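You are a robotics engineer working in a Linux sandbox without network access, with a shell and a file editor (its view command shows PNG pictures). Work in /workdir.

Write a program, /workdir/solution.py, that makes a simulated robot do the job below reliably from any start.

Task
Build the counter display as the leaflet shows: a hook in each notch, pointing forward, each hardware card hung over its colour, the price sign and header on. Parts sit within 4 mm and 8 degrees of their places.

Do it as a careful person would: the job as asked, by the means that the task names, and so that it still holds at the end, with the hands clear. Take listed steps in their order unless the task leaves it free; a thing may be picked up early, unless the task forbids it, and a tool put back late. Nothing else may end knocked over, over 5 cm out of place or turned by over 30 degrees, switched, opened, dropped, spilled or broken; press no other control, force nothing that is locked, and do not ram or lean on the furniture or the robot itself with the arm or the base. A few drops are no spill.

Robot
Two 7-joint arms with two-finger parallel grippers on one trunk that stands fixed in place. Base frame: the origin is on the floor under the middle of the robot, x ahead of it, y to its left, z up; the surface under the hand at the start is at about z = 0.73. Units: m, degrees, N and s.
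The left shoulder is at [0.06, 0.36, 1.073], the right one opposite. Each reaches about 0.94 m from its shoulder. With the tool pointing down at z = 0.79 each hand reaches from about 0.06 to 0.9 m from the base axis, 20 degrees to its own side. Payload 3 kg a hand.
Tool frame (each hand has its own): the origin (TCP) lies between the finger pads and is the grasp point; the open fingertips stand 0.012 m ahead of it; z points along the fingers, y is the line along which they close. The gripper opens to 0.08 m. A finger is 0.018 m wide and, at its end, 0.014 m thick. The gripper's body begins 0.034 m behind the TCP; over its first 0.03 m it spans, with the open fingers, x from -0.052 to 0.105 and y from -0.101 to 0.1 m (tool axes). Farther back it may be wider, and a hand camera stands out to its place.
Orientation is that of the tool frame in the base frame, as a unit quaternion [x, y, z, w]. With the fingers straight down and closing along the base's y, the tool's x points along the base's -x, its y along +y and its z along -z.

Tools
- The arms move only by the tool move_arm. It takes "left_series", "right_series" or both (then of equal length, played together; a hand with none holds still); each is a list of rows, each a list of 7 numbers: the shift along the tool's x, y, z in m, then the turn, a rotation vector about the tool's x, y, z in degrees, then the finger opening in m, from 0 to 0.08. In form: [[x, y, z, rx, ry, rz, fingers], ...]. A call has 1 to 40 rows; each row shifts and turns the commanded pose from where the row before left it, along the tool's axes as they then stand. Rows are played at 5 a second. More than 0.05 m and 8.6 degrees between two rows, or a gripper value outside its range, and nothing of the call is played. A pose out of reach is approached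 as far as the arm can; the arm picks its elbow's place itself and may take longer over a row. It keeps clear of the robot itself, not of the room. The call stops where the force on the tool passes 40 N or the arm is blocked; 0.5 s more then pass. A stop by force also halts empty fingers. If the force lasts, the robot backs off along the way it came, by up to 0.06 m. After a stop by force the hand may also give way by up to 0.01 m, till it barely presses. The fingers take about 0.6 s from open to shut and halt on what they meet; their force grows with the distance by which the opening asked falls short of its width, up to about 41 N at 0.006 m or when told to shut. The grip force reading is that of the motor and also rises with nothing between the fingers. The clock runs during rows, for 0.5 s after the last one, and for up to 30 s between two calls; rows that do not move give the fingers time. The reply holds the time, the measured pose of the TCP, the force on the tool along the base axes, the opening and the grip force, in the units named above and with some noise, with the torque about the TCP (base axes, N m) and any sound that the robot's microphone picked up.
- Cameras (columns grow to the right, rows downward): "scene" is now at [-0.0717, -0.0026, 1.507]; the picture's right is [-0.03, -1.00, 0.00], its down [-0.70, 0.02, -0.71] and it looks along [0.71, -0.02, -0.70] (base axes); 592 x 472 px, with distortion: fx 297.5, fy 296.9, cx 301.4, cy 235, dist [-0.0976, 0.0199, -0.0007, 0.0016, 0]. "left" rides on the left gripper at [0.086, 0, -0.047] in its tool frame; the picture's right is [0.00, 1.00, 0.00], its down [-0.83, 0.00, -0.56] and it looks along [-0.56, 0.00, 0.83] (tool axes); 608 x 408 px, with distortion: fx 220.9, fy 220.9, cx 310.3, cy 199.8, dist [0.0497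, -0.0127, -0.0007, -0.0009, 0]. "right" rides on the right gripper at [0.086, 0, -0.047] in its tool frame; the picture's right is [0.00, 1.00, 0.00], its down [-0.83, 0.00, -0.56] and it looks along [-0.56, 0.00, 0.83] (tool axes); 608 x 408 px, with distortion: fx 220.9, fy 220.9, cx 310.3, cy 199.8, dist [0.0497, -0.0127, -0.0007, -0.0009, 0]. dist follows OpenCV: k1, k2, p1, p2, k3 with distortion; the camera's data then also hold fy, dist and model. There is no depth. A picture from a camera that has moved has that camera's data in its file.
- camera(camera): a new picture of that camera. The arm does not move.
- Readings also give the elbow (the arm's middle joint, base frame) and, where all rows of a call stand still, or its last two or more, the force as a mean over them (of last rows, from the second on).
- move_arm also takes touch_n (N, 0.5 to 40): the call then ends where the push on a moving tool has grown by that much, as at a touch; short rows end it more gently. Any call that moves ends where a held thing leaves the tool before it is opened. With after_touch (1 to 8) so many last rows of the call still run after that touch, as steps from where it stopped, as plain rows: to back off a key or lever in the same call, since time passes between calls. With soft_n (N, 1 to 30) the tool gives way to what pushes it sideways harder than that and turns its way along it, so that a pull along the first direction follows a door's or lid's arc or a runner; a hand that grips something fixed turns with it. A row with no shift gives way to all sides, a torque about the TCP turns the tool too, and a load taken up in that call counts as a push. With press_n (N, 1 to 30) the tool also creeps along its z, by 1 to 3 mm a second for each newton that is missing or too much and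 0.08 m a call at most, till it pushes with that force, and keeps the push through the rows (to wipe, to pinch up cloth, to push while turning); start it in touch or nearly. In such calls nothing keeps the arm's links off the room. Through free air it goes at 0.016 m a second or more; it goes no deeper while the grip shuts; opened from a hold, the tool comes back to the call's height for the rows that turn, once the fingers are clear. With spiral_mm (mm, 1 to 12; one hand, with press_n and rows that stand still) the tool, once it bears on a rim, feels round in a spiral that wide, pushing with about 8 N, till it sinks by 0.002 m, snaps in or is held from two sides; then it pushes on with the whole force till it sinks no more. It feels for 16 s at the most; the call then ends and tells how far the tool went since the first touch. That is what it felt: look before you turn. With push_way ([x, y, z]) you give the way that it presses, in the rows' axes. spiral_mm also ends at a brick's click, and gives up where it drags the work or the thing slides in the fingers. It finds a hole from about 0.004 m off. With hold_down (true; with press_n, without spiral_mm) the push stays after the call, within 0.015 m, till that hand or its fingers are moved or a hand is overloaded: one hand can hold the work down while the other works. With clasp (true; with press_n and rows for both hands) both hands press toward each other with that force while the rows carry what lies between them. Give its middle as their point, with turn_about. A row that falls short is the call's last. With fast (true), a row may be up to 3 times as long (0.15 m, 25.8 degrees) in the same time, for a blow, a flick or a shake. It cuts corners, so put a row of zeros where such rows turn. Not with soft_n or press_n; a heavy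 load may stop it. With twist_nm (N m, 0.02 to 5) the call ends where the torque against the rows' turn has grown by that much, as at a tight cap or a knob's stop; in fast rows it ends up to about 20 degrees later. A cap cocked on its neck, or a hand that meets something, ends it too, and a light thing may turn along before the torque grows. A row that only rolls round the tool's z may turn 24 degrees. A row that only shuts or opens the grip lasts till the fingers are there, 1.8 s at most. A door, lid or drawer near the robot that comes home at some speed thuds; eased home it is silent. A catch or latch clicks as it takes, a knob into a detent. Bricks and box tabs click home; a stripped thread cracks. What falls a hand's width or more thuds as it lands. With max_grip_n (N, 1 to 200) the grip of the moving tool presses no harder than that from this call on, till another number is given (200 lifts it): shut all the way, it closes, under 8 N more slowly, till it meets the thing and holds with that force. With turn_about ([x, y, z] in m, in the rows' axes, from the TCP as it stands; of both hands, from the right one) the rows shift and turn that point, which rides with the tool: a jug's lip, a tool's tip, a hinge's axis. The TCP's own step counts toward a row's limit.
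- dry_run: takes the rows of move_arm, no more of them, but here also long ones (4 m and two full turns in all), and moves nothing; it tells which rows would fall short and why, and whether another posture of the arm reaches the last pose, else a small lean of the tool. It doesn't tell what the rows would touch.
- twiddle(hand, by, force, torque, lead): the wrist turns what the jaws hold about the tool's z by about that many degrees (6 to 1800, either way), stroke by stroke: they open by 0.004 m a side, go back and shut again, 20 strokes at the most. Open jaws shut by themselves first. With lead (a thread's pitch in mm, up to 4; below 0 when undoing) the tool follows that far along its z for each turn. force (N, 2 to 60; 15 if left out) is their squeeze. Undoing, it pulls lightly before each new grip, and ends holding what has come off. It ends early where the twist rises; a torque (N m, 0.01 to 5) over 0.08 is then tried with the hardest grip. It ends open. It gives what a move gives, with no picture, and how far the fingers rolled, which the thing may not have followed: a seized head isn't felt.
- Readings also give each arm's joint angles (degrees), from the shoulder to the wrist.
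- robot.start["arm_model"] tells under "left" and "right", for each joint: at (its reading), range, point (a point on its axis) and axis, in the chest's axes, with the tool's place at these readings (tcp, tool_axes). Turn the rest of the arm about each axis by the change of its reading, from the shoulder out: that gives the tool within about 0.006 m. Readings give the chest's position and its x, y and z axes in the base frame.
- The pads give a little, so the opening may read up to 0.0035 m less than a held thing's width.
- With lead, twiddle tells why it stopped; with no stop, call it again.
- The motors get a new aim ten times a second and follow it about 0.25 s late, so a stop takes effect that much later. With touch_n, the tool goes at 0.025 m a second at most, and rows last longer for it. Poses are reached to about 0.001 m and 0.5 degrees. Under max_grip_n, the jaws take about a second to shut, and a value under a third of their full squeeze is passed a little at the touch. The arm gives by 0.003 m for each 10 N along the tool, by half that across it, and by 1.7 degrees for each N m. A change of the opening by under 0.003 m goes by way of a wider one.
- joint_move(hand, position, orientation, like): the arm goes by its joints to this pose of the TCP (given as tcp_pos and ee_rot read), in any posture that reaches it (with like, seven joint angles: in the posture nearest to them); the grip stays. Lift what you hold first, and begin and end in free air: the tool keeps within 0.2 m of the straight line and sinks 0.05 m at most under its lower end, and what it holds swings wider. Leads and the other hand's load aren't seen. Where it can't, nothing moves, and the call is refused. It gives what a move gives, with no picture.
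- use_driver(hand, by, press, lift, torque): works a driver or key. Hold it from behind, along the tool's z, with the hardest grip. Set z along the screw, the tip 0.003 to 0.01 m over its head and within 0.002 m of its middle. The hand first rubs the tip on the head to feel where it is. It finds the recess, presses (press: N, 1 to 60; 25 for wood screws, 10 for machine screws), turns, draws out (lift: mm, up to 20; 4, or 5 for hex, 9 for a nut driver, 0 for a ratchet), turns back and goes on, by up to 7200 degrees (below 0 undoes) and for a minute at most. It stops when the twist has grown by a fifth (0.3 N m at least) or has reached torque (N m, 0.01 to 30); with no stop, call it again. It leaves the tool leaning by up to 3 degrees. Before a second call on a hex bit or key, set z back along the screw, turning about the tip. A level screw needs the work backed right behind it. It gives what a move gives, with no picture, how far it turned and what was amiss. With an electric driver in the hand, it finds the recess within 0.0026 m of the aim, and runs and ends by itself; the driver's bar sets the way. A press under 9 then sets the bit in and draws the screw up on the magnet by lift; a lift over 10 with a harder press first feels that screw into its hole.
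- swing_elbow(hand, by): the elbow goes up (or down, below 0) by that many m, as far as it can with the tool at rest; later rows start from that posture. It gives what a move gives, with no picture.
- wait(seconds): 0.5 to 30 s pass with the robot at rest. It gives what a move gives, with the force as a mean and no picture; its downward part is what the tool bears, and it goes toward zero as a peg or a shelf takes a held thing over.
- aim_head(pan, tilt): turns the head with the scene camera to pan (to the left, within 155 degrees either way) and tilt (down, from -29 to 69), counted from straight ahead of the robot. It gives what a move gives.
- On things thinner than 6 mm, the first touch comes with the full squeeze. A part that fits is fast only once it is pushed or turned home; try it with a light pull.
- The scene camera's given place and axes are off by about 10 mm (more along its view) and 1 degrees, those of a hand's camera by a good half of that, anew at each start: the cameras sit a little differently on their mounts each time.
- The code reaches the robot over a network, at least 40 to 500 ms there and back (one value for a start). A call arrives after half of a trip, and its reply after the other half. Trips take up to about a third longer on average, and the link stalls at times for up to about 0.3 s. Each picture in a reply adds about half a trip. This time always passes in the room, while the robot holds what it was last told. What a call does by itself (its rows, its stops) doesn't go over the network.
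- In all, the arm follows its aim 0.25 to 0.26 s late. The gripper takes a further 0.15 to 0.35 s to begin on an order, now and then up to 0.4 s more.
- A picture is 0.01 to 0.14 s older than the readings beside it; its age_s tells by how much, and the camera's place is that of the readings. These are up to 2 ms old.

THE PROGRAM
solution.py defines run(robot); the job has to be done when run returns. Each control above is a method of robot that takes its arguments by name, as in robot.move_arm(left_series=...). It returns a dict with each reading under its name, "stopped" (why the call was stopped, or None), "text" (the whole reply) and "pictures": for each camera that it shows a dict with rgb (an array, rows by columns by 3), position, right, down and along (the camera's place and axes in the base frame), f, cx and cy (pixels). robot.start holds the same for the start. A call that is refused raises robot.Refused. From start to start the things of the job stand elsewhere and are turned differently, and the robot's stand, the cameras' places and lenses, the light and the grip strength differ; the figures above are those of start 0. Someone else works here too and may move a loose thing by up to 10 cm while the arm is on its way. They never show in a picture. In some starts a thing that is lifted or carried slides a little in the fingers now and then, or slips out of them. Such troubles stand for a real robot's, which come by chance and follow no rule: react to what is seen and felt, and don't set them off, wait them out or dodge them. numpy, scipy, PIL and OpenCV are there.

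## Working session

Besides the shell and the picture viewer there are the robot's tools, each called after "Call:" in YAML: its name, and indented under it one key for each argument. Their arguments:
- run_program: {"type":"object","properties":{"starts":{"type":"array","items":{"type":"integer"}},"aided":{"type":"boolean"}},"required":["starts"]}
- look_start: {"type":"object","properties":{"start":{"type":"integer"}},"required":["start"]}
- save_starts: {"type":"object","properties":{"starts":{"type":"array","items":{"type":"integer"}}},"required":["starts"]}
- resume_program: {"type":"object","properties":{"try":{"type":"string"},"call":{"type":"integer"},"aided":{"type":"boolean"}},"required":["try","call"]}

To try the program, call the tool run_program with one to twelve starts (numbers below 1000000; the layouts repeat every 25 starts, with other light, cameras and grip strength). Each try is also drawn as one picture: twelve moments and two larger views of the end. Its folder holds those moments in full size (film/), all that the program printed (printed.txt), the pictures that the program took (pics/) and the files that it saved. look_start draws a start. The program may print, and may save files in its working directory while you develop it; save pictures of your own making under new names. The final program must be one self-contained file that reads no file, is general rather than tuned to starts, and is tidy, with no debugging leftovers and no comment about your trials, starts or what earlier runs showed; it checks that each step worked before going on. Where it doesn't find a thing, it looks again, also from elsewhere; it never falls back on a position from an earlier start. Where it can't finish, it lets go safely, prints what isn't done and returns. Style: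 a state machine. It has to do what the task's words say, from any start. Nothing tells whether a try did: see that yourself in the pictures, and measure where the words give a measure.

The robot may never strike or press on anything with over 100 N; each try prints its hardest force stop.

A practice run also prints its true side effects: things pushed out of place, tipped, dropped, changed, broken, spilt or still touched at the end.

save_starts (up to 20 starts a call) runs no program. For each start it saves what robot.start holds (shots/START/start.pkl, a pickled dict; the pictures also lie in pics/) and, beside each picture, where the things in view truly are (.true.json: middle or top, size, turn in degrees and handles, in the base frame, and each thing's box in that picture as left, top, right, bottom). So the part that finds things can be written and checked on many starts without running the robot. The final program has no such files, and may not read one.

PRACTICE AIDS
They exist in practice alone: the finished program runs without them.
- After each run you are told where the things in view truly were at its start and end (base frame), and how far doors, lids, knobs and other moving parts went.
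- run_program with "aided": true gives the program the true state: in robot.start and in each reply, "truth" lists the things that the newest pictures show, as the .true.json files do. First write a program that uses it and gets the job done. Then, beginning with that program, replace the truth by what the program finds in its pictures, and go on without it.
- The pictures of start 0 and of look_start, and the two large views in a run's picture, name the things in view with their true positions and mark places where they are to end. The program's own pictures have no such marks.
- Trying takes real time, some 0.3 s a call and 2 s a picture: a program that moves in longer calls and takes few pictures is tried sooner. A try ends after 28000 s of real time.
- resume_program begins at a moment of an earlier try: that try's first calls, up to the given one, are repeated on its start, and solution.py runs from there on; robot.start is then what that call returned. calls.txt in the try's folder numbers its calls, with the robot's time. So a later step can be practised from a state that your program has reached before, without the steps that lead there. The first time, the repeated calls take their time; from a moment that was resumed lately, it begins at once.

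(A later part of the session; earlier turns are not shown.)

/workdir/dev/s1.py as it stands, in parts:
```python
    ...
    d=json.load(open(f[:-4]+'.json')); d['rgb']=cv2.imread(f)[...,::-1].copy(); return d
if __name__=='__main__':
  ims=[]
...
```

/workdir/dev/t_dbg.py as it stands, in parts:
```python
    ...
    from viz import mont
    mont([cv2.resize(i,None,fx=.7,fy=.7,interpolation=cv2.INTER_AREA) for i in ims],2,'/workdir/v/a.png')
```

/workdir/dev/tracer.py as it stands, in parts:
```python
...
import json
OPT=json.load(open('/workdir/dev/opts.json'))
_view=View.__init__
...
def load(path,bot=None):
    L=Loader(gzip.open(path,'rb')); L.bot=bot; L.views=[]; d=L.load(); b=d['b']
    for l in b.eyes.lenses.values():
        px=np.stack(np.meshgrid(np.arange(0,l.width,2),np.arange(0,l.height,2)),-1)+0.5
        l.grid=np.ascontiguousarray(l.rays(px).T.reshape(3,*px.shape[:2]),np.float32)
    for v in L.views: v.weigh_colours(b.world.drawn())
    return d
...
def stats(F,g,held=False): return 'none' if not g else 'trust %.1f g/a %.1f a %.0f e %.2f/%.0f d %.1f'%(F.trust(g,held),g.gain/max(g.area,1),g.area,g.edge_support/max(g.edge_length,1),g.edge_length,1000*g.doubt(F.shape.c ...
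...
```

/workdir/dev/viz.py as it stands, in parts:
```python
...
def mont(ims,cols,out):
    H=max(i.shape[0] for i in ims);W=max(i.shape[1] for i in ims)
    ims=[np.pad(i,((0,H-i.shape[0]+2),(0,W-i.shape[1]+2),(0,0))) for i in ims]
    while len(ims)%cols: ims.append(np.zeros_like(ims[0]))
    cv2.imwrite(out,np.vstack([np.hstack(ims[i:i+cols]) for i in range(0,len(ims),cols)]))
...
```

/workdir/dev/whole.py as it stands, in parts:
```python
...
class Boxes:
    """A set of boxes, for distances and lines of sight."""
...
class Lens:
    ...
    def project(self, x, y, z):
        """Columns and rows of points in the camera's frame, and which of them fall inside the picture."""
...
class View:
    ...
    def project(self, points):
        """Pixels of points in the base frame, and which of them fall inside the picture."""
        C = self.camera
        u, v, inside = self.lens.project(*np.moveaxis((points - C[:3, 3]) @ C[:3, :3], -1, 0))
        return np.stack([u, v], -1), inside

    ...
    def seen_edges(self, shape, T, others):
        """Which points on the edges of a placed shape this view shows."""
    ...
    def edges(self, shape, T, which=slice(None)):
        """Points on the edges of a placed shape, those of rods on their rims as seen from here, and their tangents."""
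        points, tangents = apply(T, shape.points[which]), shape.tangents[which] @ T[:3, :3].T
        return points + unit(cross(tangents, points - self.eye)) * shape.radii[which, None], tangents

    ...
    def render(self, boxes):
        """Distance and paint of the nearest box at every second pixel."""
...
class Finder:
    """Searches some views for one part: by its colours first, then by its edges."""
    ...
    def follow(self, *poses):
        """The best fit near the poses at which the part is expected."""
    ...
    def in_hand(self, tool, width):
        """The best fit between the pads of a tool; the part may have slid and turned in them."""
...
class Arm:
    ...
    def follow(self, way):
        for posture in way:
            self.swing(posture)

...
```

```bash
cd /workdir && cut -c1-190 runs/011_start19/printed.txt | grep -v '! call.*as much as' | sed 's/(yaw.*//' | head -260
```

```text
  survey #0 t=0
    search post 14 views trust 1.2 g/a 3.3 a 11836 e 0.55/2568 d 0.5 [100 241  95] err [ 0.1 -0.   0.8] 
    search post 14 views trust 0.7 g/a 3.6 a 11765 e 0.48/2505 d 0.5 [100 321  96] err [-0.1 -0.3  1.2] 
    search blue card 14 views trust 0.1 g/a 0.8 a 4660 e 0.29/1404 d 0.8 [-177 -223   16] err [11.9  8.2 14. ] 
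    search hook 14 views trust 1.1 g/a 3.4 a 2103 e 0.54/1090 d 0.5 [ 24 397  12] err [-1.1  0.8  0.7] 
    search hook 14 views trust 1.0 g/a 3.4 a 2214 e 0.52/1084 d 0.6 [ 20 251  12] err [-0.2  1.   0.4] 
    follow #56 header trust 1.7 g/a 2.2 a 37534 e 0.65/2352 d 0.8 moved 2.5 3.0 err [-1.9 -1.  -0.9] 
    follow #56 post trust 0.8 g/a 3.6 a 11794 e 0.48/2509 d 0.5 moved 0.5 0.1 err [-0.2 -0.5  0.7] 
    follow #56 blue card trust 0.2 g/a 1.7 a 9218 e 0.31/1746 d 0.6 moved 14.2 48.6 err [5.  1.5 3.7] 
    follow #56 hook trust 1.0 g/a 3.3 a 2218 e 0.52/1086 d 0.6 moved 0.3 0.0 err [-0.2  0.9  0.1] 
    search post 22 views trust 1.1 g/a 3.4 a 18579 e 0.54/3216 d 0.4 [100 321  96] err [-0.1 -0.4  0.8] 
  board [ 725.  -130.9  740.2] crossbar[-22 -30  17]; header[-127    0   32]; post[100 240  96]; post[100 321  96]; price sign[-101 -300   21]; red card[-125 -211    7]; yellow card[-133 -34
LEG right post: crossbar[-22 -30  17] w14~ right (tilt 25 az -179 cam -0.0) -> [-60. 250.  12.] (tilt 0 az -173 cam +0.0) real 243 cpu 72
  approach #71 t=170
    follow #75 crossbar trust 1.9 g/a 4.5 a 7697 e 0.67/1353 d 0.8 moved 0.6 1.0 err [ 0.3 -0.4  1.3] 
    follow #77 crossbar trust 1.8 g/a 4.5 a 18737 e 0.65/2910 d 0.6 moved 0.2 0.4 err [ 0.2 -0.2  1.2] 
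    touch #79 short [ 2.9 -0.3  5.5] F [-0.1  0.9  0.3] [-3. -1.  2.]
grip: the crossbar is not free to be taken
  recover #79 t=190
    follow #86 crossbar trust 2.0 g/a 2.5 a 17014 e 0.74/3890 d 0.5 moved 0.6 1.7 err [ 0.3 -0.7  1. ] 
    follow #86 header trust 1.6 g/a 3.0 a 16948 e 0.62/2657 d 0.5 moved 2.8 3.0 err [ 0.1 -0.6  0.9] 
    follow #86 post trust 0.3 g/a 1.5 a 760 e 0.45/220 d 3.1 moved 1.7 5.0 err [-0.1 -2.   0.1] 
    follow #86 price sign trust 1.2 g/a 1.7 a 1104 e 0.63/310 d 1.0 moved 1.4 1.9 err [-0.  -1.8  0.4] 
    follow #86 red card trust 2.4 g/a 3.2 a 5188 e 0.66/930 d 0.6 moved 0.5 0.5 err [-0.2 -1.3  0.6] 
    follow #86 yellow card trust 1.8 g/a 3.6 a 1330 e 0.59/405 d 1.0 moved 1.1 0.5 err [-0.3 -1.9  0.6] 
    follow #86 blue card trust 1.5 g/a 2.0 a 4301 e 0.62/795 d 1.0 moved 0.8 0.4 err [0.1 0.2 1.6] 
    follow #86 green card trust 2.3 g/a 3.0 a 1809 e 0.67/373 d 1.4 moved 1.6 0.4 err [-0.4 -2.3  0.3] 
    follow #86 hook trust 0.9 g/a 2.6 a 511 e 0.54/240 d 1.2 moved 1.8 1.9 err [-1.3  1.2  0.1] 
LEG right post: crossbar[-22 -30  17] w14~ right (tilt 24 az -179 cam +0.0) -> [-60. 250.  12.] (tilt 0 az -173 cam +0.0) real 285 cpu 76
  approach #86 t=202
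    follow #88 crossbar trust 2.3 g/a 4.0 a 8230 e 0.74/1730 d 0.8 moved 0.5 1.7 err [ 0.  -1.1  1.1] 
    follow #90 crossbar trust 2.0 g/a 4.0 a 20596 e 0.69/3308 d 0.6 moved 0.2 0.0 err [ 0.1 -1.3  1. ] 
    hand #98 trust 0.8 g/a 3.2 a 17650 e 0.50/1581 d 0.8 slid [-0.3 -0.  -0.1 -0.4  0.1  0.1] err [ 0.1 -1.3  1.4] 
  carry #98 t=225
    hand #102 trust 0.6 g/a 4.2 a 18221 e 0.46/1588 d 0.8 slid [ 0.6 -0.5 -0.1  0.1 -0.   0. ] err [0.  0.7 0.9] 
  set_down #102 t=233
    touch #104 short [ 0.7 -0.5 13. ] F [ 0.2  0.  -0.6] [ 9.  0. -6.]
  verify #106 t=244
    follow #107 crossbar trust 2.0 g/a 4.6 a 8308 e 0.69/1357 d 0.7 moved 1.2 0.3 err [0.7 0.1 0.4] 
LEG right post: post[100 240  96] w18 right (tilt 45 az -0 cam +0.7) -> right post (tilt 45 az -0 cam +0.7) real 354 cpu 85
  approach #107 t=244
    follow #111 post trust -0.1 g/a 0.4 a 1707 e 0.42/369 d 1.4 moved 1.9 0.4 err [ 0.1 -0.4  2.5] 
    follow #113 post trust -0.9 g/a -0.4 a 3272 e 0.33/761 d 0.7 moved 0.4 0.3 err [ 0.1 -0.6  0.2] 
approach: the post is not where it was
  recover #113 t=258
  search #114 t=261
    follow #120 post trust 0.9 g/a 3.7 a 15379 e 0.51/2167 d 0.5 moved 1.3 5.7 err [ 0.5 -0.9  0.6] 
    follow #120 hook trust 1.5 g/a 3.2 a 1153 e 0.62/493 d 1.1 moved 0.6 0.7 err [ 0.2 -0.5  0.2] 
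    follow #120 hook trust 1.0 g/a 3.6 a 3929 e 0.53/655 d 0.7 moved 2.3 1.0 err [-0.3 -0.7  0.6] 
    follow #120 hook trust 1.0 g/a 4.7 a 4245 e 0.53/1145 d 0.6 moved 1.5 0.6 err [ 0.4 -0.1  0.3] 
    follow #120 hook trust 0.9 g/a 4.0 a 1921 e 0.52/689 d 0.6 moved 0.3 0.6 err [0.3 0.  0.4] 
    search post 3 views trust 1.7 g/a 3.5 a 10275 e 0.64/1779 d 0.6 [100 240  96] err [ 0.1 -1.1  1.1] 
LEG right post: post[100 240  96] w18 right (tilt 45 az -2 cam +0.7) -> right post (tilt 45 az -0 cam +0.7) real 391 cpu 91
  approach #120 t=268
    follow #122 post trust -0.8 g/a -0.3 a 1534 e 0.42/364 d 1.4 moved 1.4 1.7 err [ 0.3 -0.5  2.4] 
approach: the post is not where it was
  recover #122 t=277
  search #123 t=280
    follow #130 post trust 1.1 g/a 3.1 a 14482 e 0.54/2146 d 0.5 moved 0.1 0.0 err [ 0.5 -0.8  0.6] 
    follow #130 hook trust 1.4 g/a 3.4 a 1212 e 0.61/511 d 1.0 moved 0.4 0.6 err [-0.  -0.8  0.3] 
    follow #130 hook trust 0.9 g/a 4.6 a 3881 e 0.51/1077 d 0.6 moved 0.2 0.1 err [ 0.4 -0.2  0.4] 
    follow #130 hook trust 0.6 g/a 3.6 a 2404 e 0.47/782 d 0.6 moved 0.1 0.3 err [0.4 0.  0.5] 
    search post 3 views trust 1.8 g/a 2.7 a 9783 e 0.66/1496 d 0.5 [100 240  96] err [ 0.2 -1.   0.6] 
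LEG right post: post[100 240  96] w18 right (tilt 45 az 0 cam -0.7) -> right post (tilt 45 az -0 cam -0.7) real 426 cpu 98
  approach #130 t=291
    follow #132 post trust 2.5 g/a 3.9 a 5593 e 0.77/820 d 0.9 moved 0.7 2.1 err [ 0.9 -1.   0.5] 
    follow #134 post trust 2.5 g/a 3.8 a 14329 e 0.76/1539 d 0.6 moved 0.4 0.1 err [ 0.6 -1.   0.7] 
    hand #139 trust 2.2 g/a 3.6 a 13723 e 0.73/818 d 1.1 slid [-1.7 -0.5 -0.3 -0.1  1.3  0.4] err [ 0.3 -1.   1.4] 
  carry #139 t=312
    hand #142 trust 2.1 g/a 2.6 a 13648 e 0.80/828 d 1.1 slid [ 3.1 -0.1  3.8  0.3  0.  -0.3] err [ 1.3 -0.2  1. ] 
  carry #142 t=317
    hand #144 trust 2.1 g/a 2.6 a 13678 e 0.82/828 d 1.1 slid [ 0.1  0.1 -0.4 -0.1 -0.2 -0.1] err [ 1.3 -0.9  1. ] 
  fit #144 t=320
    seat [ 0.4 -0.   0.5 -0.  -0.   0.1]
    hand #149 trust 1.9 g/a 2.4 a 13682 e 0.80/803 d 1.1 slid [-0.1  0.1  0.2 -0.1 -0.2 -0.2] err [ 1.6 -0.9  1.1] 
    seat [-0.1 -0.1  0.1 -0.1  0.1  0.1]
    touch #153 short [-0.8  0.4  5.6] F [2.6 0.2 1.4] [  1. -16.   0.]
  verify #155 t=340
    follow #156 post trust 2.4 g/a 2.9 a 5125 e 0.78/537 d 1.8 moved 1.2 0.9 err [ 0.5 -0.8  1.4] 
    placed [ 0.4  0.   1.2 -0.  -0.1  1. ]
LEG left post: post[100 320  96] w18 left (tilt 45 az -0 cam +0.7) -> left post (tilt 45 az -0 cam +0.7) real 498 cpu 99
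  approach #156 t=340
    follow #161 post trust 0.2 g/a 2.4 a 3472 e 0.42/565 d 1.1 moved 1.0 0.4 err [ 0.5 -0.9  1.6] 
    follow #163 post trust -0.4 g/a 1.7 a 6247 e 0.31/1370 d 1.0 moved 0.2 0.0 err [ 0.5 -0.8  1.8] 
    hand #170 trust -1.9 g/a 3.2 a 7687 e 0.09/289 d 2.8 slid [ -7.5   0.3 -15.    0.5  -9.4   0.4] err [-17.3  -0.    5.9] 
  carry #170 t=363
    hand #173 trust -1.6 g/a 3.0 a 9228 e 0.13/420 d 1.8 slid [-5.7 -0.1 -4.3  0.1  3.1  0.1] err [-6.4  0.   0.6] 
  fit #173 t=366
    seat [-0.8  0.3  1.7  0.1 -0.   0.1]
    hand #178 trust -0.4 g/a 3.0 a 8152 e 0.32/415 d 2.6 slid [-12.8  -0.1   2.8   0.1  -3.8   0.5] err [ -7.4   0.6 -10.6] 
    seat [-0.6  0.3  2.   0.2 -0.1  0.1]
    touch #182 short [ 0.8 -0.1  3.6] F [ 0.3 -0.3  1. ] [ 7. -3.  2.]
  verify #184 t=387
    follow #185 post trust 0.5 g/a 3.0 a 3282 e 0.46/518 d 1.2 moved 0.8 0.3 err [ 0.2 -0.8  2.1] 
    follow #188 post trust 0.9 g/a 3.4 a 7029 e 0.52/1145 d 1.0 moved 0.7 0.6 err [-0.4 -0.5  1.5] 
    placed [-0.6  0.4  1.4  0.2  0.3 -0.4]
LEG price sign: price sign[-100 -301   21] w4 right (tilt 0 az -18 cam +0.0) -> price sign (tilt 0 az -173 cam +0.0) real 575 cpu 101
  approach #188 t=391
    follow #192 price sign trust 3.2 g/a 4.0 a 760 e 0.91/369 d 0.8 moved 1.6 0.4 err [ 0.4 -0.3  0.4] 
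    follow #194 price sign trust 2.7 g/a 3.6 a 1941 e 0.81/816 d 0.7 moved 0.1 0.1 err [ 0.3 -0.3  0.5] 
    hand #202 trust 1.7 g/a 2.2 a 1911 e 0.77/510 d 1.1 slid [ 1.8 -0.5 -0.8 -0.2 -0.1 -0.1] err [ 0.1 -1.   0.9] 
  carry #202 t=415
    hand #205 trust 2.6 g/a 3.1 a 1856 e 0.84/508 d 1.1 slid [-1.  -0.   0.1 -0.   0.2 -0.1] err [0.9 0.4 1.3] 
  fit #205 t=421
    seat [ 0.1  0.7  0.2 -0.   0.4  0. ]
    hand #210 trust 2.7 g/a 3.2 a 1865 e 0.85/508 d 1.1 slid [-0.2 -0.3 -0.1  0.  -0.3  0.1] err [0.2 0.5 0.7] 
    seat [ 0.4  0.5  0.5 -0.   0.5 -0. ]
    touch #214 short [0.7 0.2 4.7] F [ 0.6  0.  -0.4] [ 2. -1.  0.]
  verify #216 t=437
    follow #217 price sign trust 3.6 g/a 5.0 a 741 e 0.96/375 d 1.7 moved 0.5 0.6 err [0.8 0.5 0.2] 
    placed [0.7 0.4 0.  0.6 0.3 0. ]
LEG crossbar: crossbar[-59 249  12] w14 right (tilt 15 az 90 cam -0.3) -> crossbar (tilt 15 az 90 cam -0.3) real 641 cpu 103
  approach #217 t=437
    follow #222 crossbar trust -1.0 g/a 4.5 a 11142 e 0.37/1634 d 1.0 moved 15.1 5.2 err [  2.2 -33.8  10.3] 
approach: the crossbar is not where it was
  recover #222 t=445
  search #223 t=448
    follow #229 post trust 1.3 g/a 1.8 a 1500 e 0.86/324 d 3.2 moved 0.5 0.2 err [ 0.1 -1.2  1.4] 
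    follow #229 post trust 2.5 g/a 4.4 a 8791 e 0.78/1095 d 1.0 moved 1.1 0.5 err [ 0.4 -0.9  1. ] 
    follow #229 price sign trust 1.3 g/a 4.0 a 1624 e 0.61/278 d 1.4 moved 1.0 1.5 err [ 0.4 -0.2  0.9] 
    follow #229 red card trust 2.1 g/a 2.6 a 585 e 0.65/217 d 1.8 moved 2.3 0.1 err [ 0.2 -3.6  0.4] 
    follow #229 yellow card trust 1.4 g/a 1.9 a 548 e 0.57/227 d 2.2 moved 2.5 0.7 err [-0.8 -4.3  0.5] 
    follow #229 blue card trust 1.0 g/a 1.8 a 553 e 0.48/235 d 1.9 moved 0.3 0.4 err [0.1 0.2 1.9] 
    follow #229 green card trust 1.6 g/a 2.4 a 381 e 0.58/198 d 2.2 moved 0.6 2.4 err [-0.4 -2.4  0.9] 
    follow #229 hook trust 1.7 g/a 3.5 a 1055 e 0.65/470 d 1.3 moved 0.2 1.2 err [ 0.1 -0.8  0.4] 
    follow #229 hook trust 0.9 g/a 4.7 a 1973 e 0.52/764 d 0.5 moved 0.3 0.1 err [-0.2 -0.5  0.4] 
    follow #229 hook trust 0.8 g/a 4.5 a 1504 e 0.51/533 d 0.8 moved 0.4 0.0 err [0.2 0.  0.2] 
    follow #229 hook trust 1.0 g/a 3.3 a 1413 e 0.54/692 d 0.6 moved 0.3 0.1 err [0.5 0.2 0.2] 
    search crossbar 3 views trust 1.8 g/a 2.9 a 18335 e 0.65/4713 d 0.5 [-73 282  12] err [ 0.1 -0.9  0.7] 
LEG crossbar: crossbar[-73 282  12] w14 right (tilt 30 az 89 cam +0.5) -> crossbar (tilt 30 az 90 cam +0.5) real 663 cpu 107
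  approach #229 t=457
    follow #233 crossbar trust 2.4 g/a 4.2 a 9650 e 0.74/1541 d 0.7 moved 0.6 0.3 err [ 0.7 -1.2  0.7] 
    follow #235 crossbar trust 2.0 g/a 4.2 a 20653 e 0.69/2961 d 0.5 moved 0.1 0.0 err [ 0.7 -1.3  0.7] 
    hand #240 trust 0.2 g/a 3.5 a 14381 e 0.40/1252 d 1.4 slid [-1.   0.2  0.8 -0.1  1.   0.1] err [ 0.7 -1.6  0.3] 
  carry #240 t=479
    hand #244 trust 1.6 g/a 4.1 a 14388 e 0.62/1243 d 1.3 slid [-0.3  0.1 -0.1  0.3  0.3  0. ] err [-0.2 -1.   0.8] 
  fit #244 t=487
    seat [ 0.2 -0.   0.   0.  -0.  -0. ]
    hand #249 trust 1.6 g/a 4.3 a 14365 e 0.62/1242 d 1.3 slid [ 0.3  0.1  0.7  0.2 -0.   0.2] err [-0.  -0.6  0.2] 
    seat [ 0.2 -0.   0.   0.  -0.  -0. ]
    touch #253 short [ 0.7 -0.3  3.3] F [0. 0. 1.] [12.  3. -3.]
  verify #255 t=509
    follow #256 crossbar trust 2.1 g/a 4.7 a 9007 e 0.70/1476 d 0.9 moved 0.5 0.2 err [ 0.7 -1.1  0.5] 
    placed [ 0.5 -0.2  0.4 -0.   0.1  0.1]
LEG hook over green: hook[-132  270   12] w21 right (tilt 15 az 106 cam +0.3) -> hook over green (tilt 15 az 91 cam +0.3) real 723 cpu 112
  approach #256 t=509
    follow #260 hook trust 0.8 g/a 4.2 a 1456 e 0.52/337 d 1.4 moved 1.3 3.1 err [-0.1 -0.1  1.6] 
    follow #262 hook trust 0.7 g/a 3.7 a 3745 e 0.48/828 d 0.8 moved 0.7 0.6 err [-0.1  0.2  2.3] 
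    hand #270 trust 0.6 g/a 2.7 a 3329 e 0.47/544 d 0.9 slid [-0.8  0.2  0.5 -0.9  4.5 -0.1] err [0.6 0.5 1.4] 
  carry #270 t=531
    hand #273 trust 0.8 g/a 3.0 a 3339 e 0.51/548 d 1.0 slid [-0.7  0.2  0.1  0.7 -0.6  0.9] err [1.1 0.3 1.7] 
  fit #273 t=536
    seat [ 0.7 -0.3  0.9  0.1  0.2  0.1]
    hand #278 trust 0.4 g/a 3.0 a 3387 e 0.45/552 d 1.0 slid [ 0.8  0.1 -0.2  0.2  0.  -0.2] err [0.8 0.8 2.5] 
    seat [ 0.7 -0.2  1.   0.1  0.2  0.1]
  verify #284 t=554
    follow #285 hook trust 1.3 g/a 3.8 a 1355 e 0.60/347 d 1.2 moved 2.9 3.4 err [0.8 1.2 3.9] 
    follow #288 hook trust 1.1 g/a 4.1 a 2535 e 0.55/691 d 0.8 moved 0.8 1.5 err [ 0.8 -0.3  2. ] 
    placed [ 0.8 -0.4  1.8  0.1 -1.   0.8]
LEG hook over blue: hook[ 20 250  12] w16 left (tilt 0 az -121 cam -0.0) -> [-90. 225.  12.] (tilt 0 az -173 cam +0.0) real 790 cpu 116
  approach #288 t=562
    follow #295 hook trust 2.2 g/a 4.8 a 1502 e 0.76/258 d 1.2 moved 1.0 1.5 err [ 0.5  0.8 -0.6] 
    follow #297 hook trust 2.0 g/a 4.8 a 3824 e 0.70/554 d 0.6 moved 0.9 1.5 err [0.5 1.1 0.3] 
    hand #305 trust 0.9 g/a 3.9 a 3776 e 0.53/333 d 1.0 slid [-0.1  0.4 -0.5  0.7  0.3  0.1] err [0.2 0.4 0.6] 
  carry #305 t=591
    hand #307 trust 1.6 g/a 3.6 a 3772 e 0.64/333 d 0.9 slid [ 0.   0.1 -0.8  0.4  0.5 -0.8] err [-0.1  0.4  0.1] 
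  set_down #307 t=595
    touch #309 short [ 0.1 -0.4 13.7] F [-0.1 -0.3 -0.1] [-2.  1.  2.]
  verify #311 t=605
    follow #312 hook trust 2.1 g/a 4.2 a 1511 e 0.72/279 d 0.8 moved 0.3 0.2 err [-1.1  1.   0.4] 
LEG hook over blue: hook[-90 225  12] w21 right (tilt 0 az 113 cam -0.0) -> hook over blue (tilt 0 az 167 cam +0.0) real 838 cpu 118
  approach #312 t=605
    follow #315 hook trust 0.8 g/a 3.7 a 1562 e 0.52/432 d 0.8 moved 1.6 0.0 err [0.3 0.3 0.4] 
    follow #317 hook trust 1.0 g/a 3.9 a 4014 e 0.53/997 d 0.6 moved 0.6 0.3 err [ 0.1 -0.1  0.7] 
    hand #325 trust 0.4 g/a 3.0 a 3519 e 0.45/638 d 0.9 slid [-0.9 -0.7 -0.4 -0.3 -0.6  1.4] err [-0.7 -1.2  1.2] 
  carry #325 t=627
    hand #329 trust 0.5 g/a 1.7 a 3477 e 0.46/629 d 0.8 slid [-0.8  0.6  0.5 -0.1  1.1 -0.7] err [0.4 0.5 1.6] 
  fit #329 t=635
    seat [ 0.6 -0.3  1.  -0.1  0.3  0. ]
    hand #334 trust 0.8 g/a 1.6 a 3439 e 0.50/621 d 0.8 slid [ 0.1  0.4 -0.5  0.1 -0.6  0.2] err [ 0.4 -0.7  0.5] 
    seat [ 0.7 -0.2  0.7 -0.2  0.3  0. ]
  verify #340 t=654
    follow #341 hook trust 1.8 g/a 3.8 a 1482 e 0.67/399 d 1.0 moved 2.1 1.6 err [0.5 0.5 2.4] 
    placed [ 0.5  1.3  2.3  0.   0.6 -1.5]
LEG hook over yellow: hook[ 25 396  12] w16 left (tilt 0 az 43 cam -0.0) -> [-60. 275.  12.] (tilt 0 az -173 cam -0.0) real 899 cpu 121
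  approach #341 t=654
    follow #344 hook trust 1.9 g/a 4.3 a 1903 e 0.69/374 d 0.8 moved 0.2 0.1 err [ 0.  -0.1  0.3] 
    follow #346 hook trust 2.0 g/a 4.5 a 4879 e 0.69/832 d 0.6 moved 0.2 0.1 err [-0.  -0.2  0.5] 
    hand #354 trust 0.4 g/a 3.3 a 4889 e 0.45/560 d 1.1 slid [-0.   0.5 -0.2 -0.  -1.8 -0.6] err [-0.1 -0.5  0.2] 
  carry #354 t=678
    hand #356 trust 0.6 g/a 4.4 a 4962 e 0.47/561 d 0.9 slid [ 0.5 -0.2 -0.3  0.2  2.4  0.4] err [0.5 1.3 1.6] 
  set_down #356 t=683
    touch #358 short [ 0.2  1.  12.6] F [-0.3  0.1  0.4] [ 2. -1.  0.]
  verify #360 t=693
    follow #361 hook trust 2.4 g/a 4.9 a 1866 e 0.77/370 d 0.8 moved 0.1 0.1 err [0.1 0.1 0.3] 
LEG hook over yellow: hook[-60 275  12] w21 right (tilt 15 az 0 cam -0.3) -> hook over yellow (tilt 15 az 91 cam -0.3) real 952 cpu 123
  approach #361 t=693
    follow #365 hook trust 1.0 g/a 4.1 a 1475 e 0.54/466 d 0.8 moved 0.6 0.7 err [ 0.2 -0.4  0.5] 
    follow #367 hook trust 1.2 g/a 3.9 a 3626 e 0.56/1052 d 0.6 moved 0.2 0.5 err [ 0.4 -0.5  0.7] 
    hand #375 trust -0.3 g/a 2.4 a 2876 e 0.32/655 d 1.2 slid [-2.8 -0.3  0.3 -0.7 24.2  0.6] err [ 0.8 -0.3  1.8] 
  carry #375 t=716
    hand #379 trust 0.1 g/a 1.4 a 3698 e 0.39/771 d 0.9 slid [ 6.8 -0.1 -4.1 -0.5 -0.4  0.2] err [ 0.3 -7.1  3.7] 
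  carry #379 t=724
    hand #381 trust 0.1 g/a 1.4 a 3760 e 0.39/775 d 0.9 slid [-0.2  0.1 -0.5  0.3 -0.6 -0.1] err [ 0.6 -7.1  3.5] 
  fit #381 t=725
    seat [0.7 0.2 1.1 0.2 0.2 0. ]
    hand #386 trust -0.2 g/a 1.6 a 3653 e 0.33/768 d 1.0 slid [-0.1 -0.2  0.5 -0.1  0.5  0.9] err [ 0.6 -6.6  3.9] 
    seat [0.8 0.3 1.3 0.1 0.1 0. ]
  verify #392 t=744
    follow #393 hook trust 1.1 g/a 3.5 a 1481 e 0.56/393 d 1.2 moved 8.9 15.5 err [ 0.8 -2.   3. ] 
    follow #396 hook trust 1.0 g/a 3.8 a 2771 e 0.53/738 d 0.8 moved 9.7 21.8 err [ 0.7 -0.4  1.5] 
the hook sits badly and is taken again
    placed [ 0.6  9.5  4.4 21.9 -0.3 -0.2]
LEG hook over yellow: hook[ 56  43 181] w21 right (tilt 22 az 89 cam +0.4) -> [-60. 200.  12.] (tilt 0 az -173 cam -0.0) real 1030 cpu 126
  approach #396 t=748
    follow #399 hook trust 1.5 g/a 3.6 a 1528 e 0.62/406 d 1.1 moved 0.6 1.8 err [ 0.6 -0.1  2. ] 
    follow #401 hook trust 1.4 g/a 3.8 a 3930 e 0.59/936 d 0.7 moved 1.0 0.2 err [0.6 0.3 2.9] 
    hand #409 trust 0.6 g/a 2.8 a 3420 e 0.47/593 d 0.9 slid [-0.3  0.3  0.7  0.4 -3.   2. ] err [0.3 0.  1.8] 
  carry #409 t=769
    hand #413 trust 0.4 g/a 3.0 a 3317 e 0.45/588 d 0.9 slid [-0.2 -0.   0.3 -1.   2.4 -1.5] err [ 0.5 -0.6  0.6] 
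  set_down #413 t=780
    touch #415 short [-0.  -0.7 12.9] F [-0.1  0.1 -0.3] [3. 1. 1.]
  verify #417 t=790
    follow #418 hook trust 1.2 g/a 2.8 a 1565 e 0.57/434 d 1.1 moved 2.5 2.2 err [ 0.9 -0.4  2.5] 
LEG hook over yellow: hook[-59 199  14] w21 right (tilt 17 az 1 cam -0.3) -> hook over yellow (tilt 15 az 91 cam -0.3) real 1083 cpu 128
  approach #418 t=790
    follow #421 hook trust 0.6 g/a 3.5 a 1457 e 0.48/465 d 0.8 moved 2.6 2.7 err [-0.6 -0.5  0.5] 
    follow #423 hook trust 0.7 g/a 3.6 a 3621 e 0.48/1055 d 0.6 moved 0.3 0.5 err [-0.5 -0.6  0.7] 
    hand #431 trust 0.2 g/a 2.9 a 3129 e 0.40/644 d 0.9 slid [ 0.9 -0.3 -1.2  0.7 -1.8  0.7] err [-1.2 -0.9  1.9] 
  carry #431 t=811
    hand #435 trust 0.1 g/a 1.4 a 3836 e 0.39/816 d 0.9 slid [ 8.6  0.5 -4.4  1.1  1.5  0.7] err [  0.2 -10.    3.3] 
  carry #435 t=818
    hand #437 trust -0.1 g/a 1.1 a 3909 e 0.35/835 d 0.9 slid [ 0.8  0.4 -0.8  0.   1.1  0.5] err [  0.7 -12.    3.7] 
  fit #437 t=820
    seat [ 1.   0.1  1.6 -0.  -0.1  0. ]
    hand #442 trust 0.1 g/a 1.3 a 4172 e 0.39/754 d 0.9 slid [ -0.4  -0.2  -1.2  -0.7 -15.    1. ] err [ 0.8 -8.5  2.7] 
  RE-ROUTE hook over yellow: hook[ 55  33 228] w21 right (tilt 1 az -156 cam +0.0) -> [-120.  225.   12.] (tilt 1 az -155 cam +0.0) real 1138 cpu 131
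  carry #443 t=828
    hand #447 trust 0.2 g/a 2.0 a 3560 e 0.40/703 d 0.8 slid [-5.2 -0.1  4.1 -0.1  3.7 -1.5] err [ 1.3 -2.9  2.4] 
  carry #447 t=835
    hand #449 trust 0.1 g/a 1.9 a 3522 e 0.39/680 d 0.9 slid [-0.7 -0.3 -0.5 -0.6 -0.3 -0.7] err [ 0.8 -2.2  2.1] 
  set_down #449 t=837
    touch #451 short [ 0.  -0.4 15. ] F [-0.6 -0.7 -0.6] [ 0. -5. -1.]
  verify #453 t=847
    follow #454 hook trust 0.7 g/a 3.5 a 1521 e 0.50/428 d 1.1 moved 1.3 1.3 err [ 1.1 -0.5  1.4] 
LEG hook over yellow: hook[-120  224   13] w21 right (tilt 16 az 91 cam -0.3) -> hook over yellow (tilt 15 az 90 cam -0.3) real 1168 cpu 132
  approach #454 t=847
    follow #456 hook trust 0.9 g/a 3.0 a 1435 e 0.52/455 d 0.8 moved 0.9 1.1 err [ 1.1 -1.   0.7] 
    follow #458 hook trust 0.6 g/a 2.8 a 3539 e 0.47/1040 d 0.7 moved 1.4 1.1 err [ 1.3 -2.   1.6] 
    hand #466 trust 0.0 g/a 2.1 a 2854 e 0.38/661 d 0.9 slid [-0.3 -0.3  0.2  0.2  0.7  0.1] err [ 0.8 -1.4  2.2] 
  carry #466 t=864
    hand #469 trust 0.1 g/a 1.2 a 4010 e 0.39/845 d 0.8 slid [ 1.7  0.2 -2.5  0.4 42.6  1.4] err [ 0.8 -9.4  5.5] 
  RE-ROUTE hook over yellow: hook[ 57  26 231] w21 right (tilt 15 az 91 cam -0.3) -> [-90. 225.  14.] (tilt 15 az 92 cam -0.3) real 1193 cpu 134
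  carry #469 t=869
    hand #473 trust -0.5 g/a 1.5 a 3928 e 0.30/838 d 0.8 slid [ 0.4  0.2 -0.7  0.9 -1.1  0.5] err [ 0.8 -9.5  4.3] 
  set_down #473 t=874
    touch #475 short [-0.1 -0.3 14.5] F [ 0.3 -0.2 -0.2] [ 2.  3. -2.]
  verify #477 t=884
    follow #478 hook trust 0.4 g/a 2.5 a 1497 e 0.45/520 d 1.2 moved 4.9 29.6 err [ 1.5 -4.9  2.8] 
LEG hook over yellow: hook[-90 230  15] w21 left (tilt 42 az -88 cam +0.7) -> [-105.  250.   12.] (tilt 30 az 30 cam -0.5) real 1214 cpu 136
```

```bash
cd /workdir && cat > dev/cv.py <<'E'
"""case viewer helpers"""
import sys,glob,os
sys.path.insert(0,'/workdir/dev')
import tracer
from tracer import *
from viz import mont
def case(run,n,kind=''):
    f=sorted(glob.glob('/workdir/runs/%s/case%04d_%s*.pk'%(run,n,kind)))[0]; d=load(f); d['file']=f; return d
def draw(view,items,scale=3,crop=None,centre=None,others=Boxes(),gamma=0.7,block=False):
    im=cv2.resize(view.rgb[...,::-1],None,fx=scale,fy=scale,interpolation=cv2.INTER_CUBIC)
    im=(255*(im/255.)**gamma).astype(np.uint8); allp=[]
    if block:
        m=cv2.resize(np.uint8(np.isfinite(view.render(view.blockers)[0])),None,fx=2*scale,fy=2*scale,interpolation=cv2.INTER_NEAREST)
        cv2.drawContours(im,cv2.findContours(m,cv2.RETR_LIST,cv2.CHAIN_APPROX_NONE)[0],-1,(0,255,255),1)
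    for k,(sh,T) in enumerate(items):
        w=view.seen_edges(sh,T,others+view.blockers)
        if not len(w): continue
        uv=(view.project(view.edges(sh,T,w)[0])[0]+0.5)*scale-0.5; allp.append(uv)
        for u,v in uv: cv2.circle(im,(int(round(u*16)),int(round(v*16))),16,[(255,0,255),(0,255,0),(255,255,0)][k%3],-1,cv2.LINE_AA,4)
    if crop is not None:
        c=(view.project(np.array(centre))[0]+0.5)*scale if centre is not None else allp[0].mean(0) if allp else np.array(im.shape[1::-1])/2
        w,h=crop; im=cv2.getRectSubPix(im,(w,h),(float(round(c[0]))-0.5*(1-w%2),float(round(c[1]))-0.5*(1-h%2)))
    return np.ascontiguousarray(im[::-1,::-1])
def label(im,s): cv2.putText(im,s,(4,16),0,0.5,(0,0,0),3); cv2.putText(im,s,(4,16),0,0.5,(255,255,255),1); return im
if __name__=='__main__':
    ims=[]; run=sys.argv[1]; sc=float(sys.argv[2])
    for n in map(int,sys.argv[3:]):
        d=case(run,n); p=d['part']; v=d['views'][-1]; F=Finder(d['b'].world,p,d['views'])
        g=F.in_hand(d['tool'],d['width']) if 'tool' in d else F.follow(*d['poses'])
        print(n,stats(F,g,'tool' in d))
        ims.append(label(draw(v,[(p.shape,p.pose),(p.shape,g.pose)],sc,(520,440),block=True),str(n)))
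    mont(ims,3,'/workdir/v/a.png')
E
cd dev && OMP_NUM_THREADS=1 python cv.py 011_start19 4 375 379 386 431 435 437 466 469 473
```

```text
375 trust -0.3 g/a 2.4 a 2876 e 0.32/655 d 1.2
379 trust 0.1 g/a 1.4 a 3698 e 0.39/771 d 0.9
386 trust -0.2 g/a 1.6 a 3653 e 0.33/768 d 1.0
431 trust 0.2 g/a 2.9 a 3129 e 0.40/644 d 0.9
435 trust 0.1 g/a 1.4 a 3836 e 0.39/816 d 0.9
437 trust -0.1 g/a 1.1 a 3909 e 0.35/835 d 0.9
466 trust 0.0 g/a 2.1 a 2854 e 0.38/661 d 0.9
469 trust 0.1 g/a 1.2 a 4010 e 0.39/845 d 0.8
473 trust -0.5 g/a 1.5 a 3928 e 0.30/838 d 0.8
```

View /workdir/v/a.png

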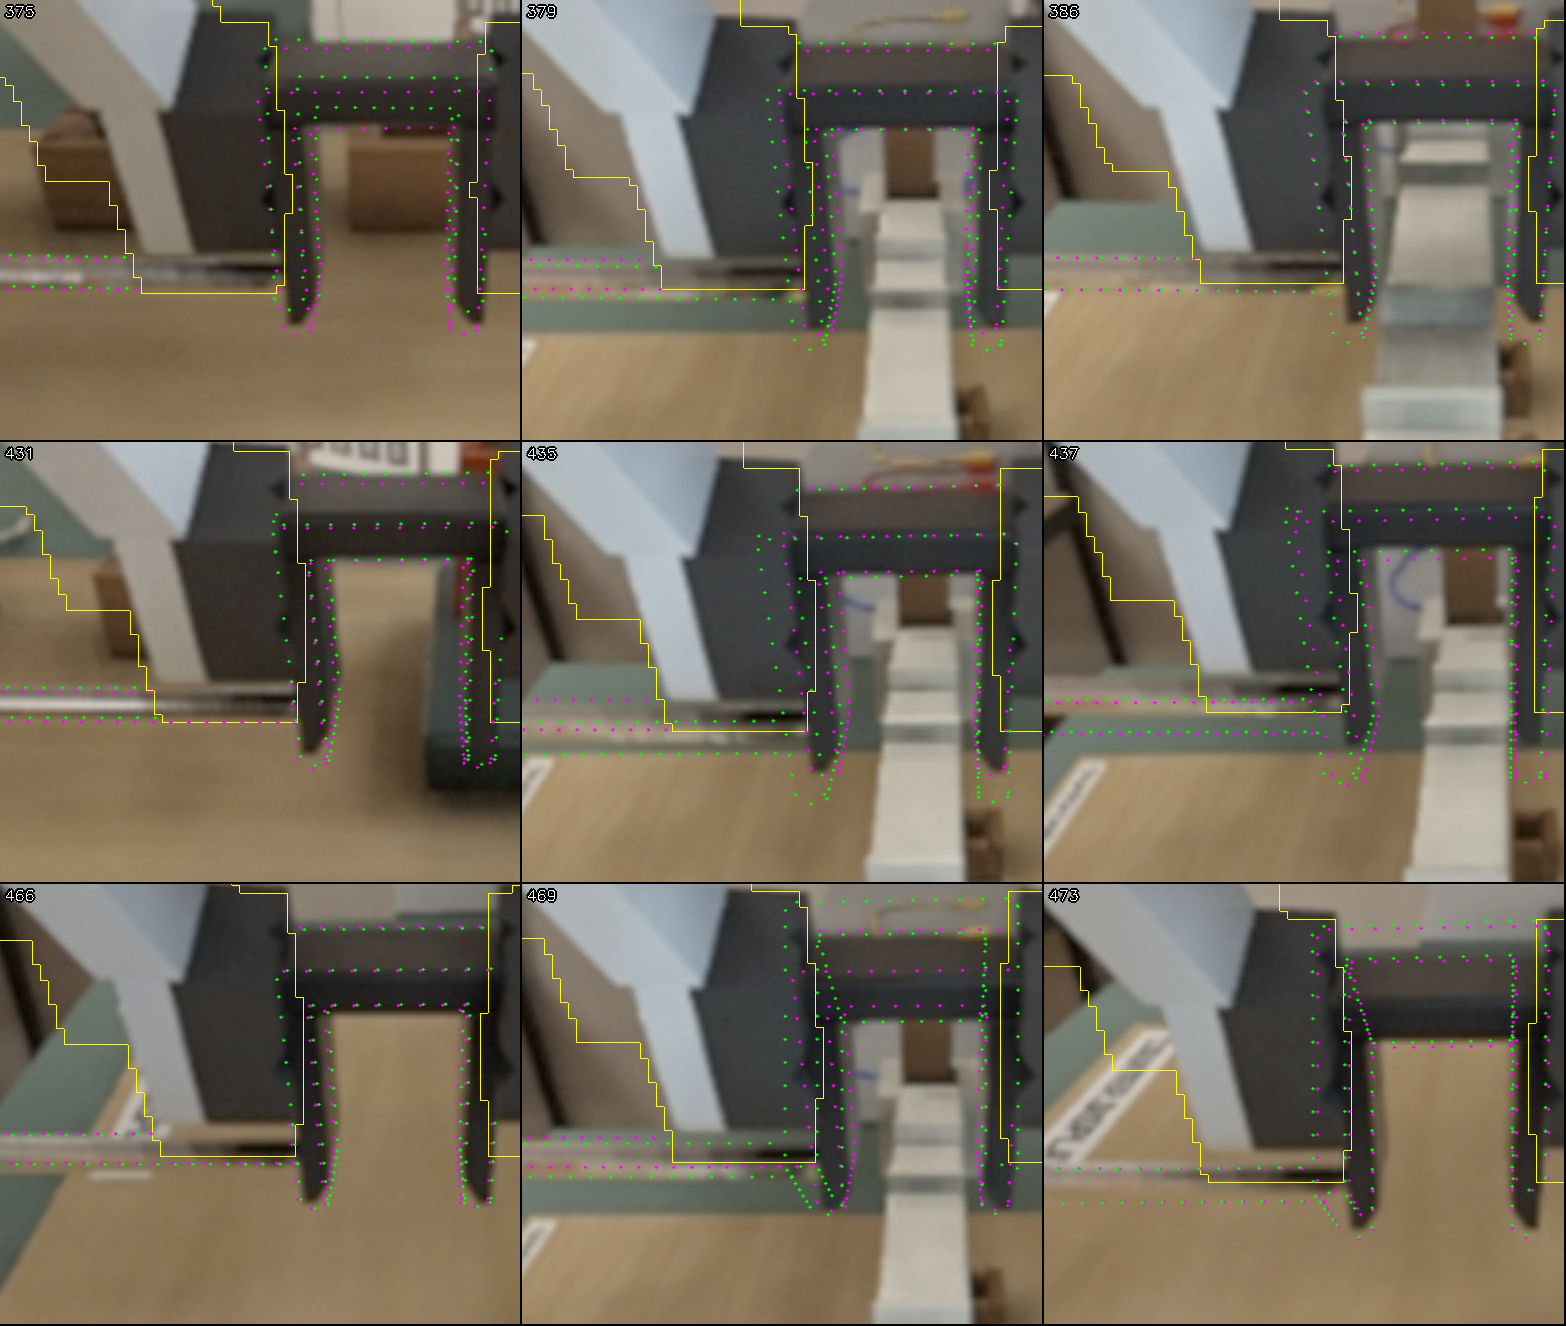

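```bash
cd /workdir/dev && OMP_NUM_THREADS=1 python cv.py 011_start10 1.6 92 94 173 176 549 553 904 244 251
```

```text
92 trust -0.5 g/a 0.0 a 1035 e 0.39/278 d 2.7
94 trust 0.0 g/a 2.7 a 771 e 0.40/253 d 2.9
173 trust -0.6 g/a 1.3 a 3042 e 0.28/479 d 2.1
176 trust 0.3 g/a 1.6 a 4032 e 0.43/617 d 1.3
549 trust 1.3 g/a 2.9 a 15789 e 0.49/1064 d 0.7
553 trust 0.6 g/a 2.8 a 19035 e 0.38/1181 d 0.8
904 trust 0.3 g/a 2.6 a 20974 e 0.33/1227 d 0.7
244 trust -0.1 g/a 2.9 a 2838 e 0.36/496 d 2.0
251 trust -0.3 g/a 3.1 a 2910 e 0.33/568 d 1.8
```

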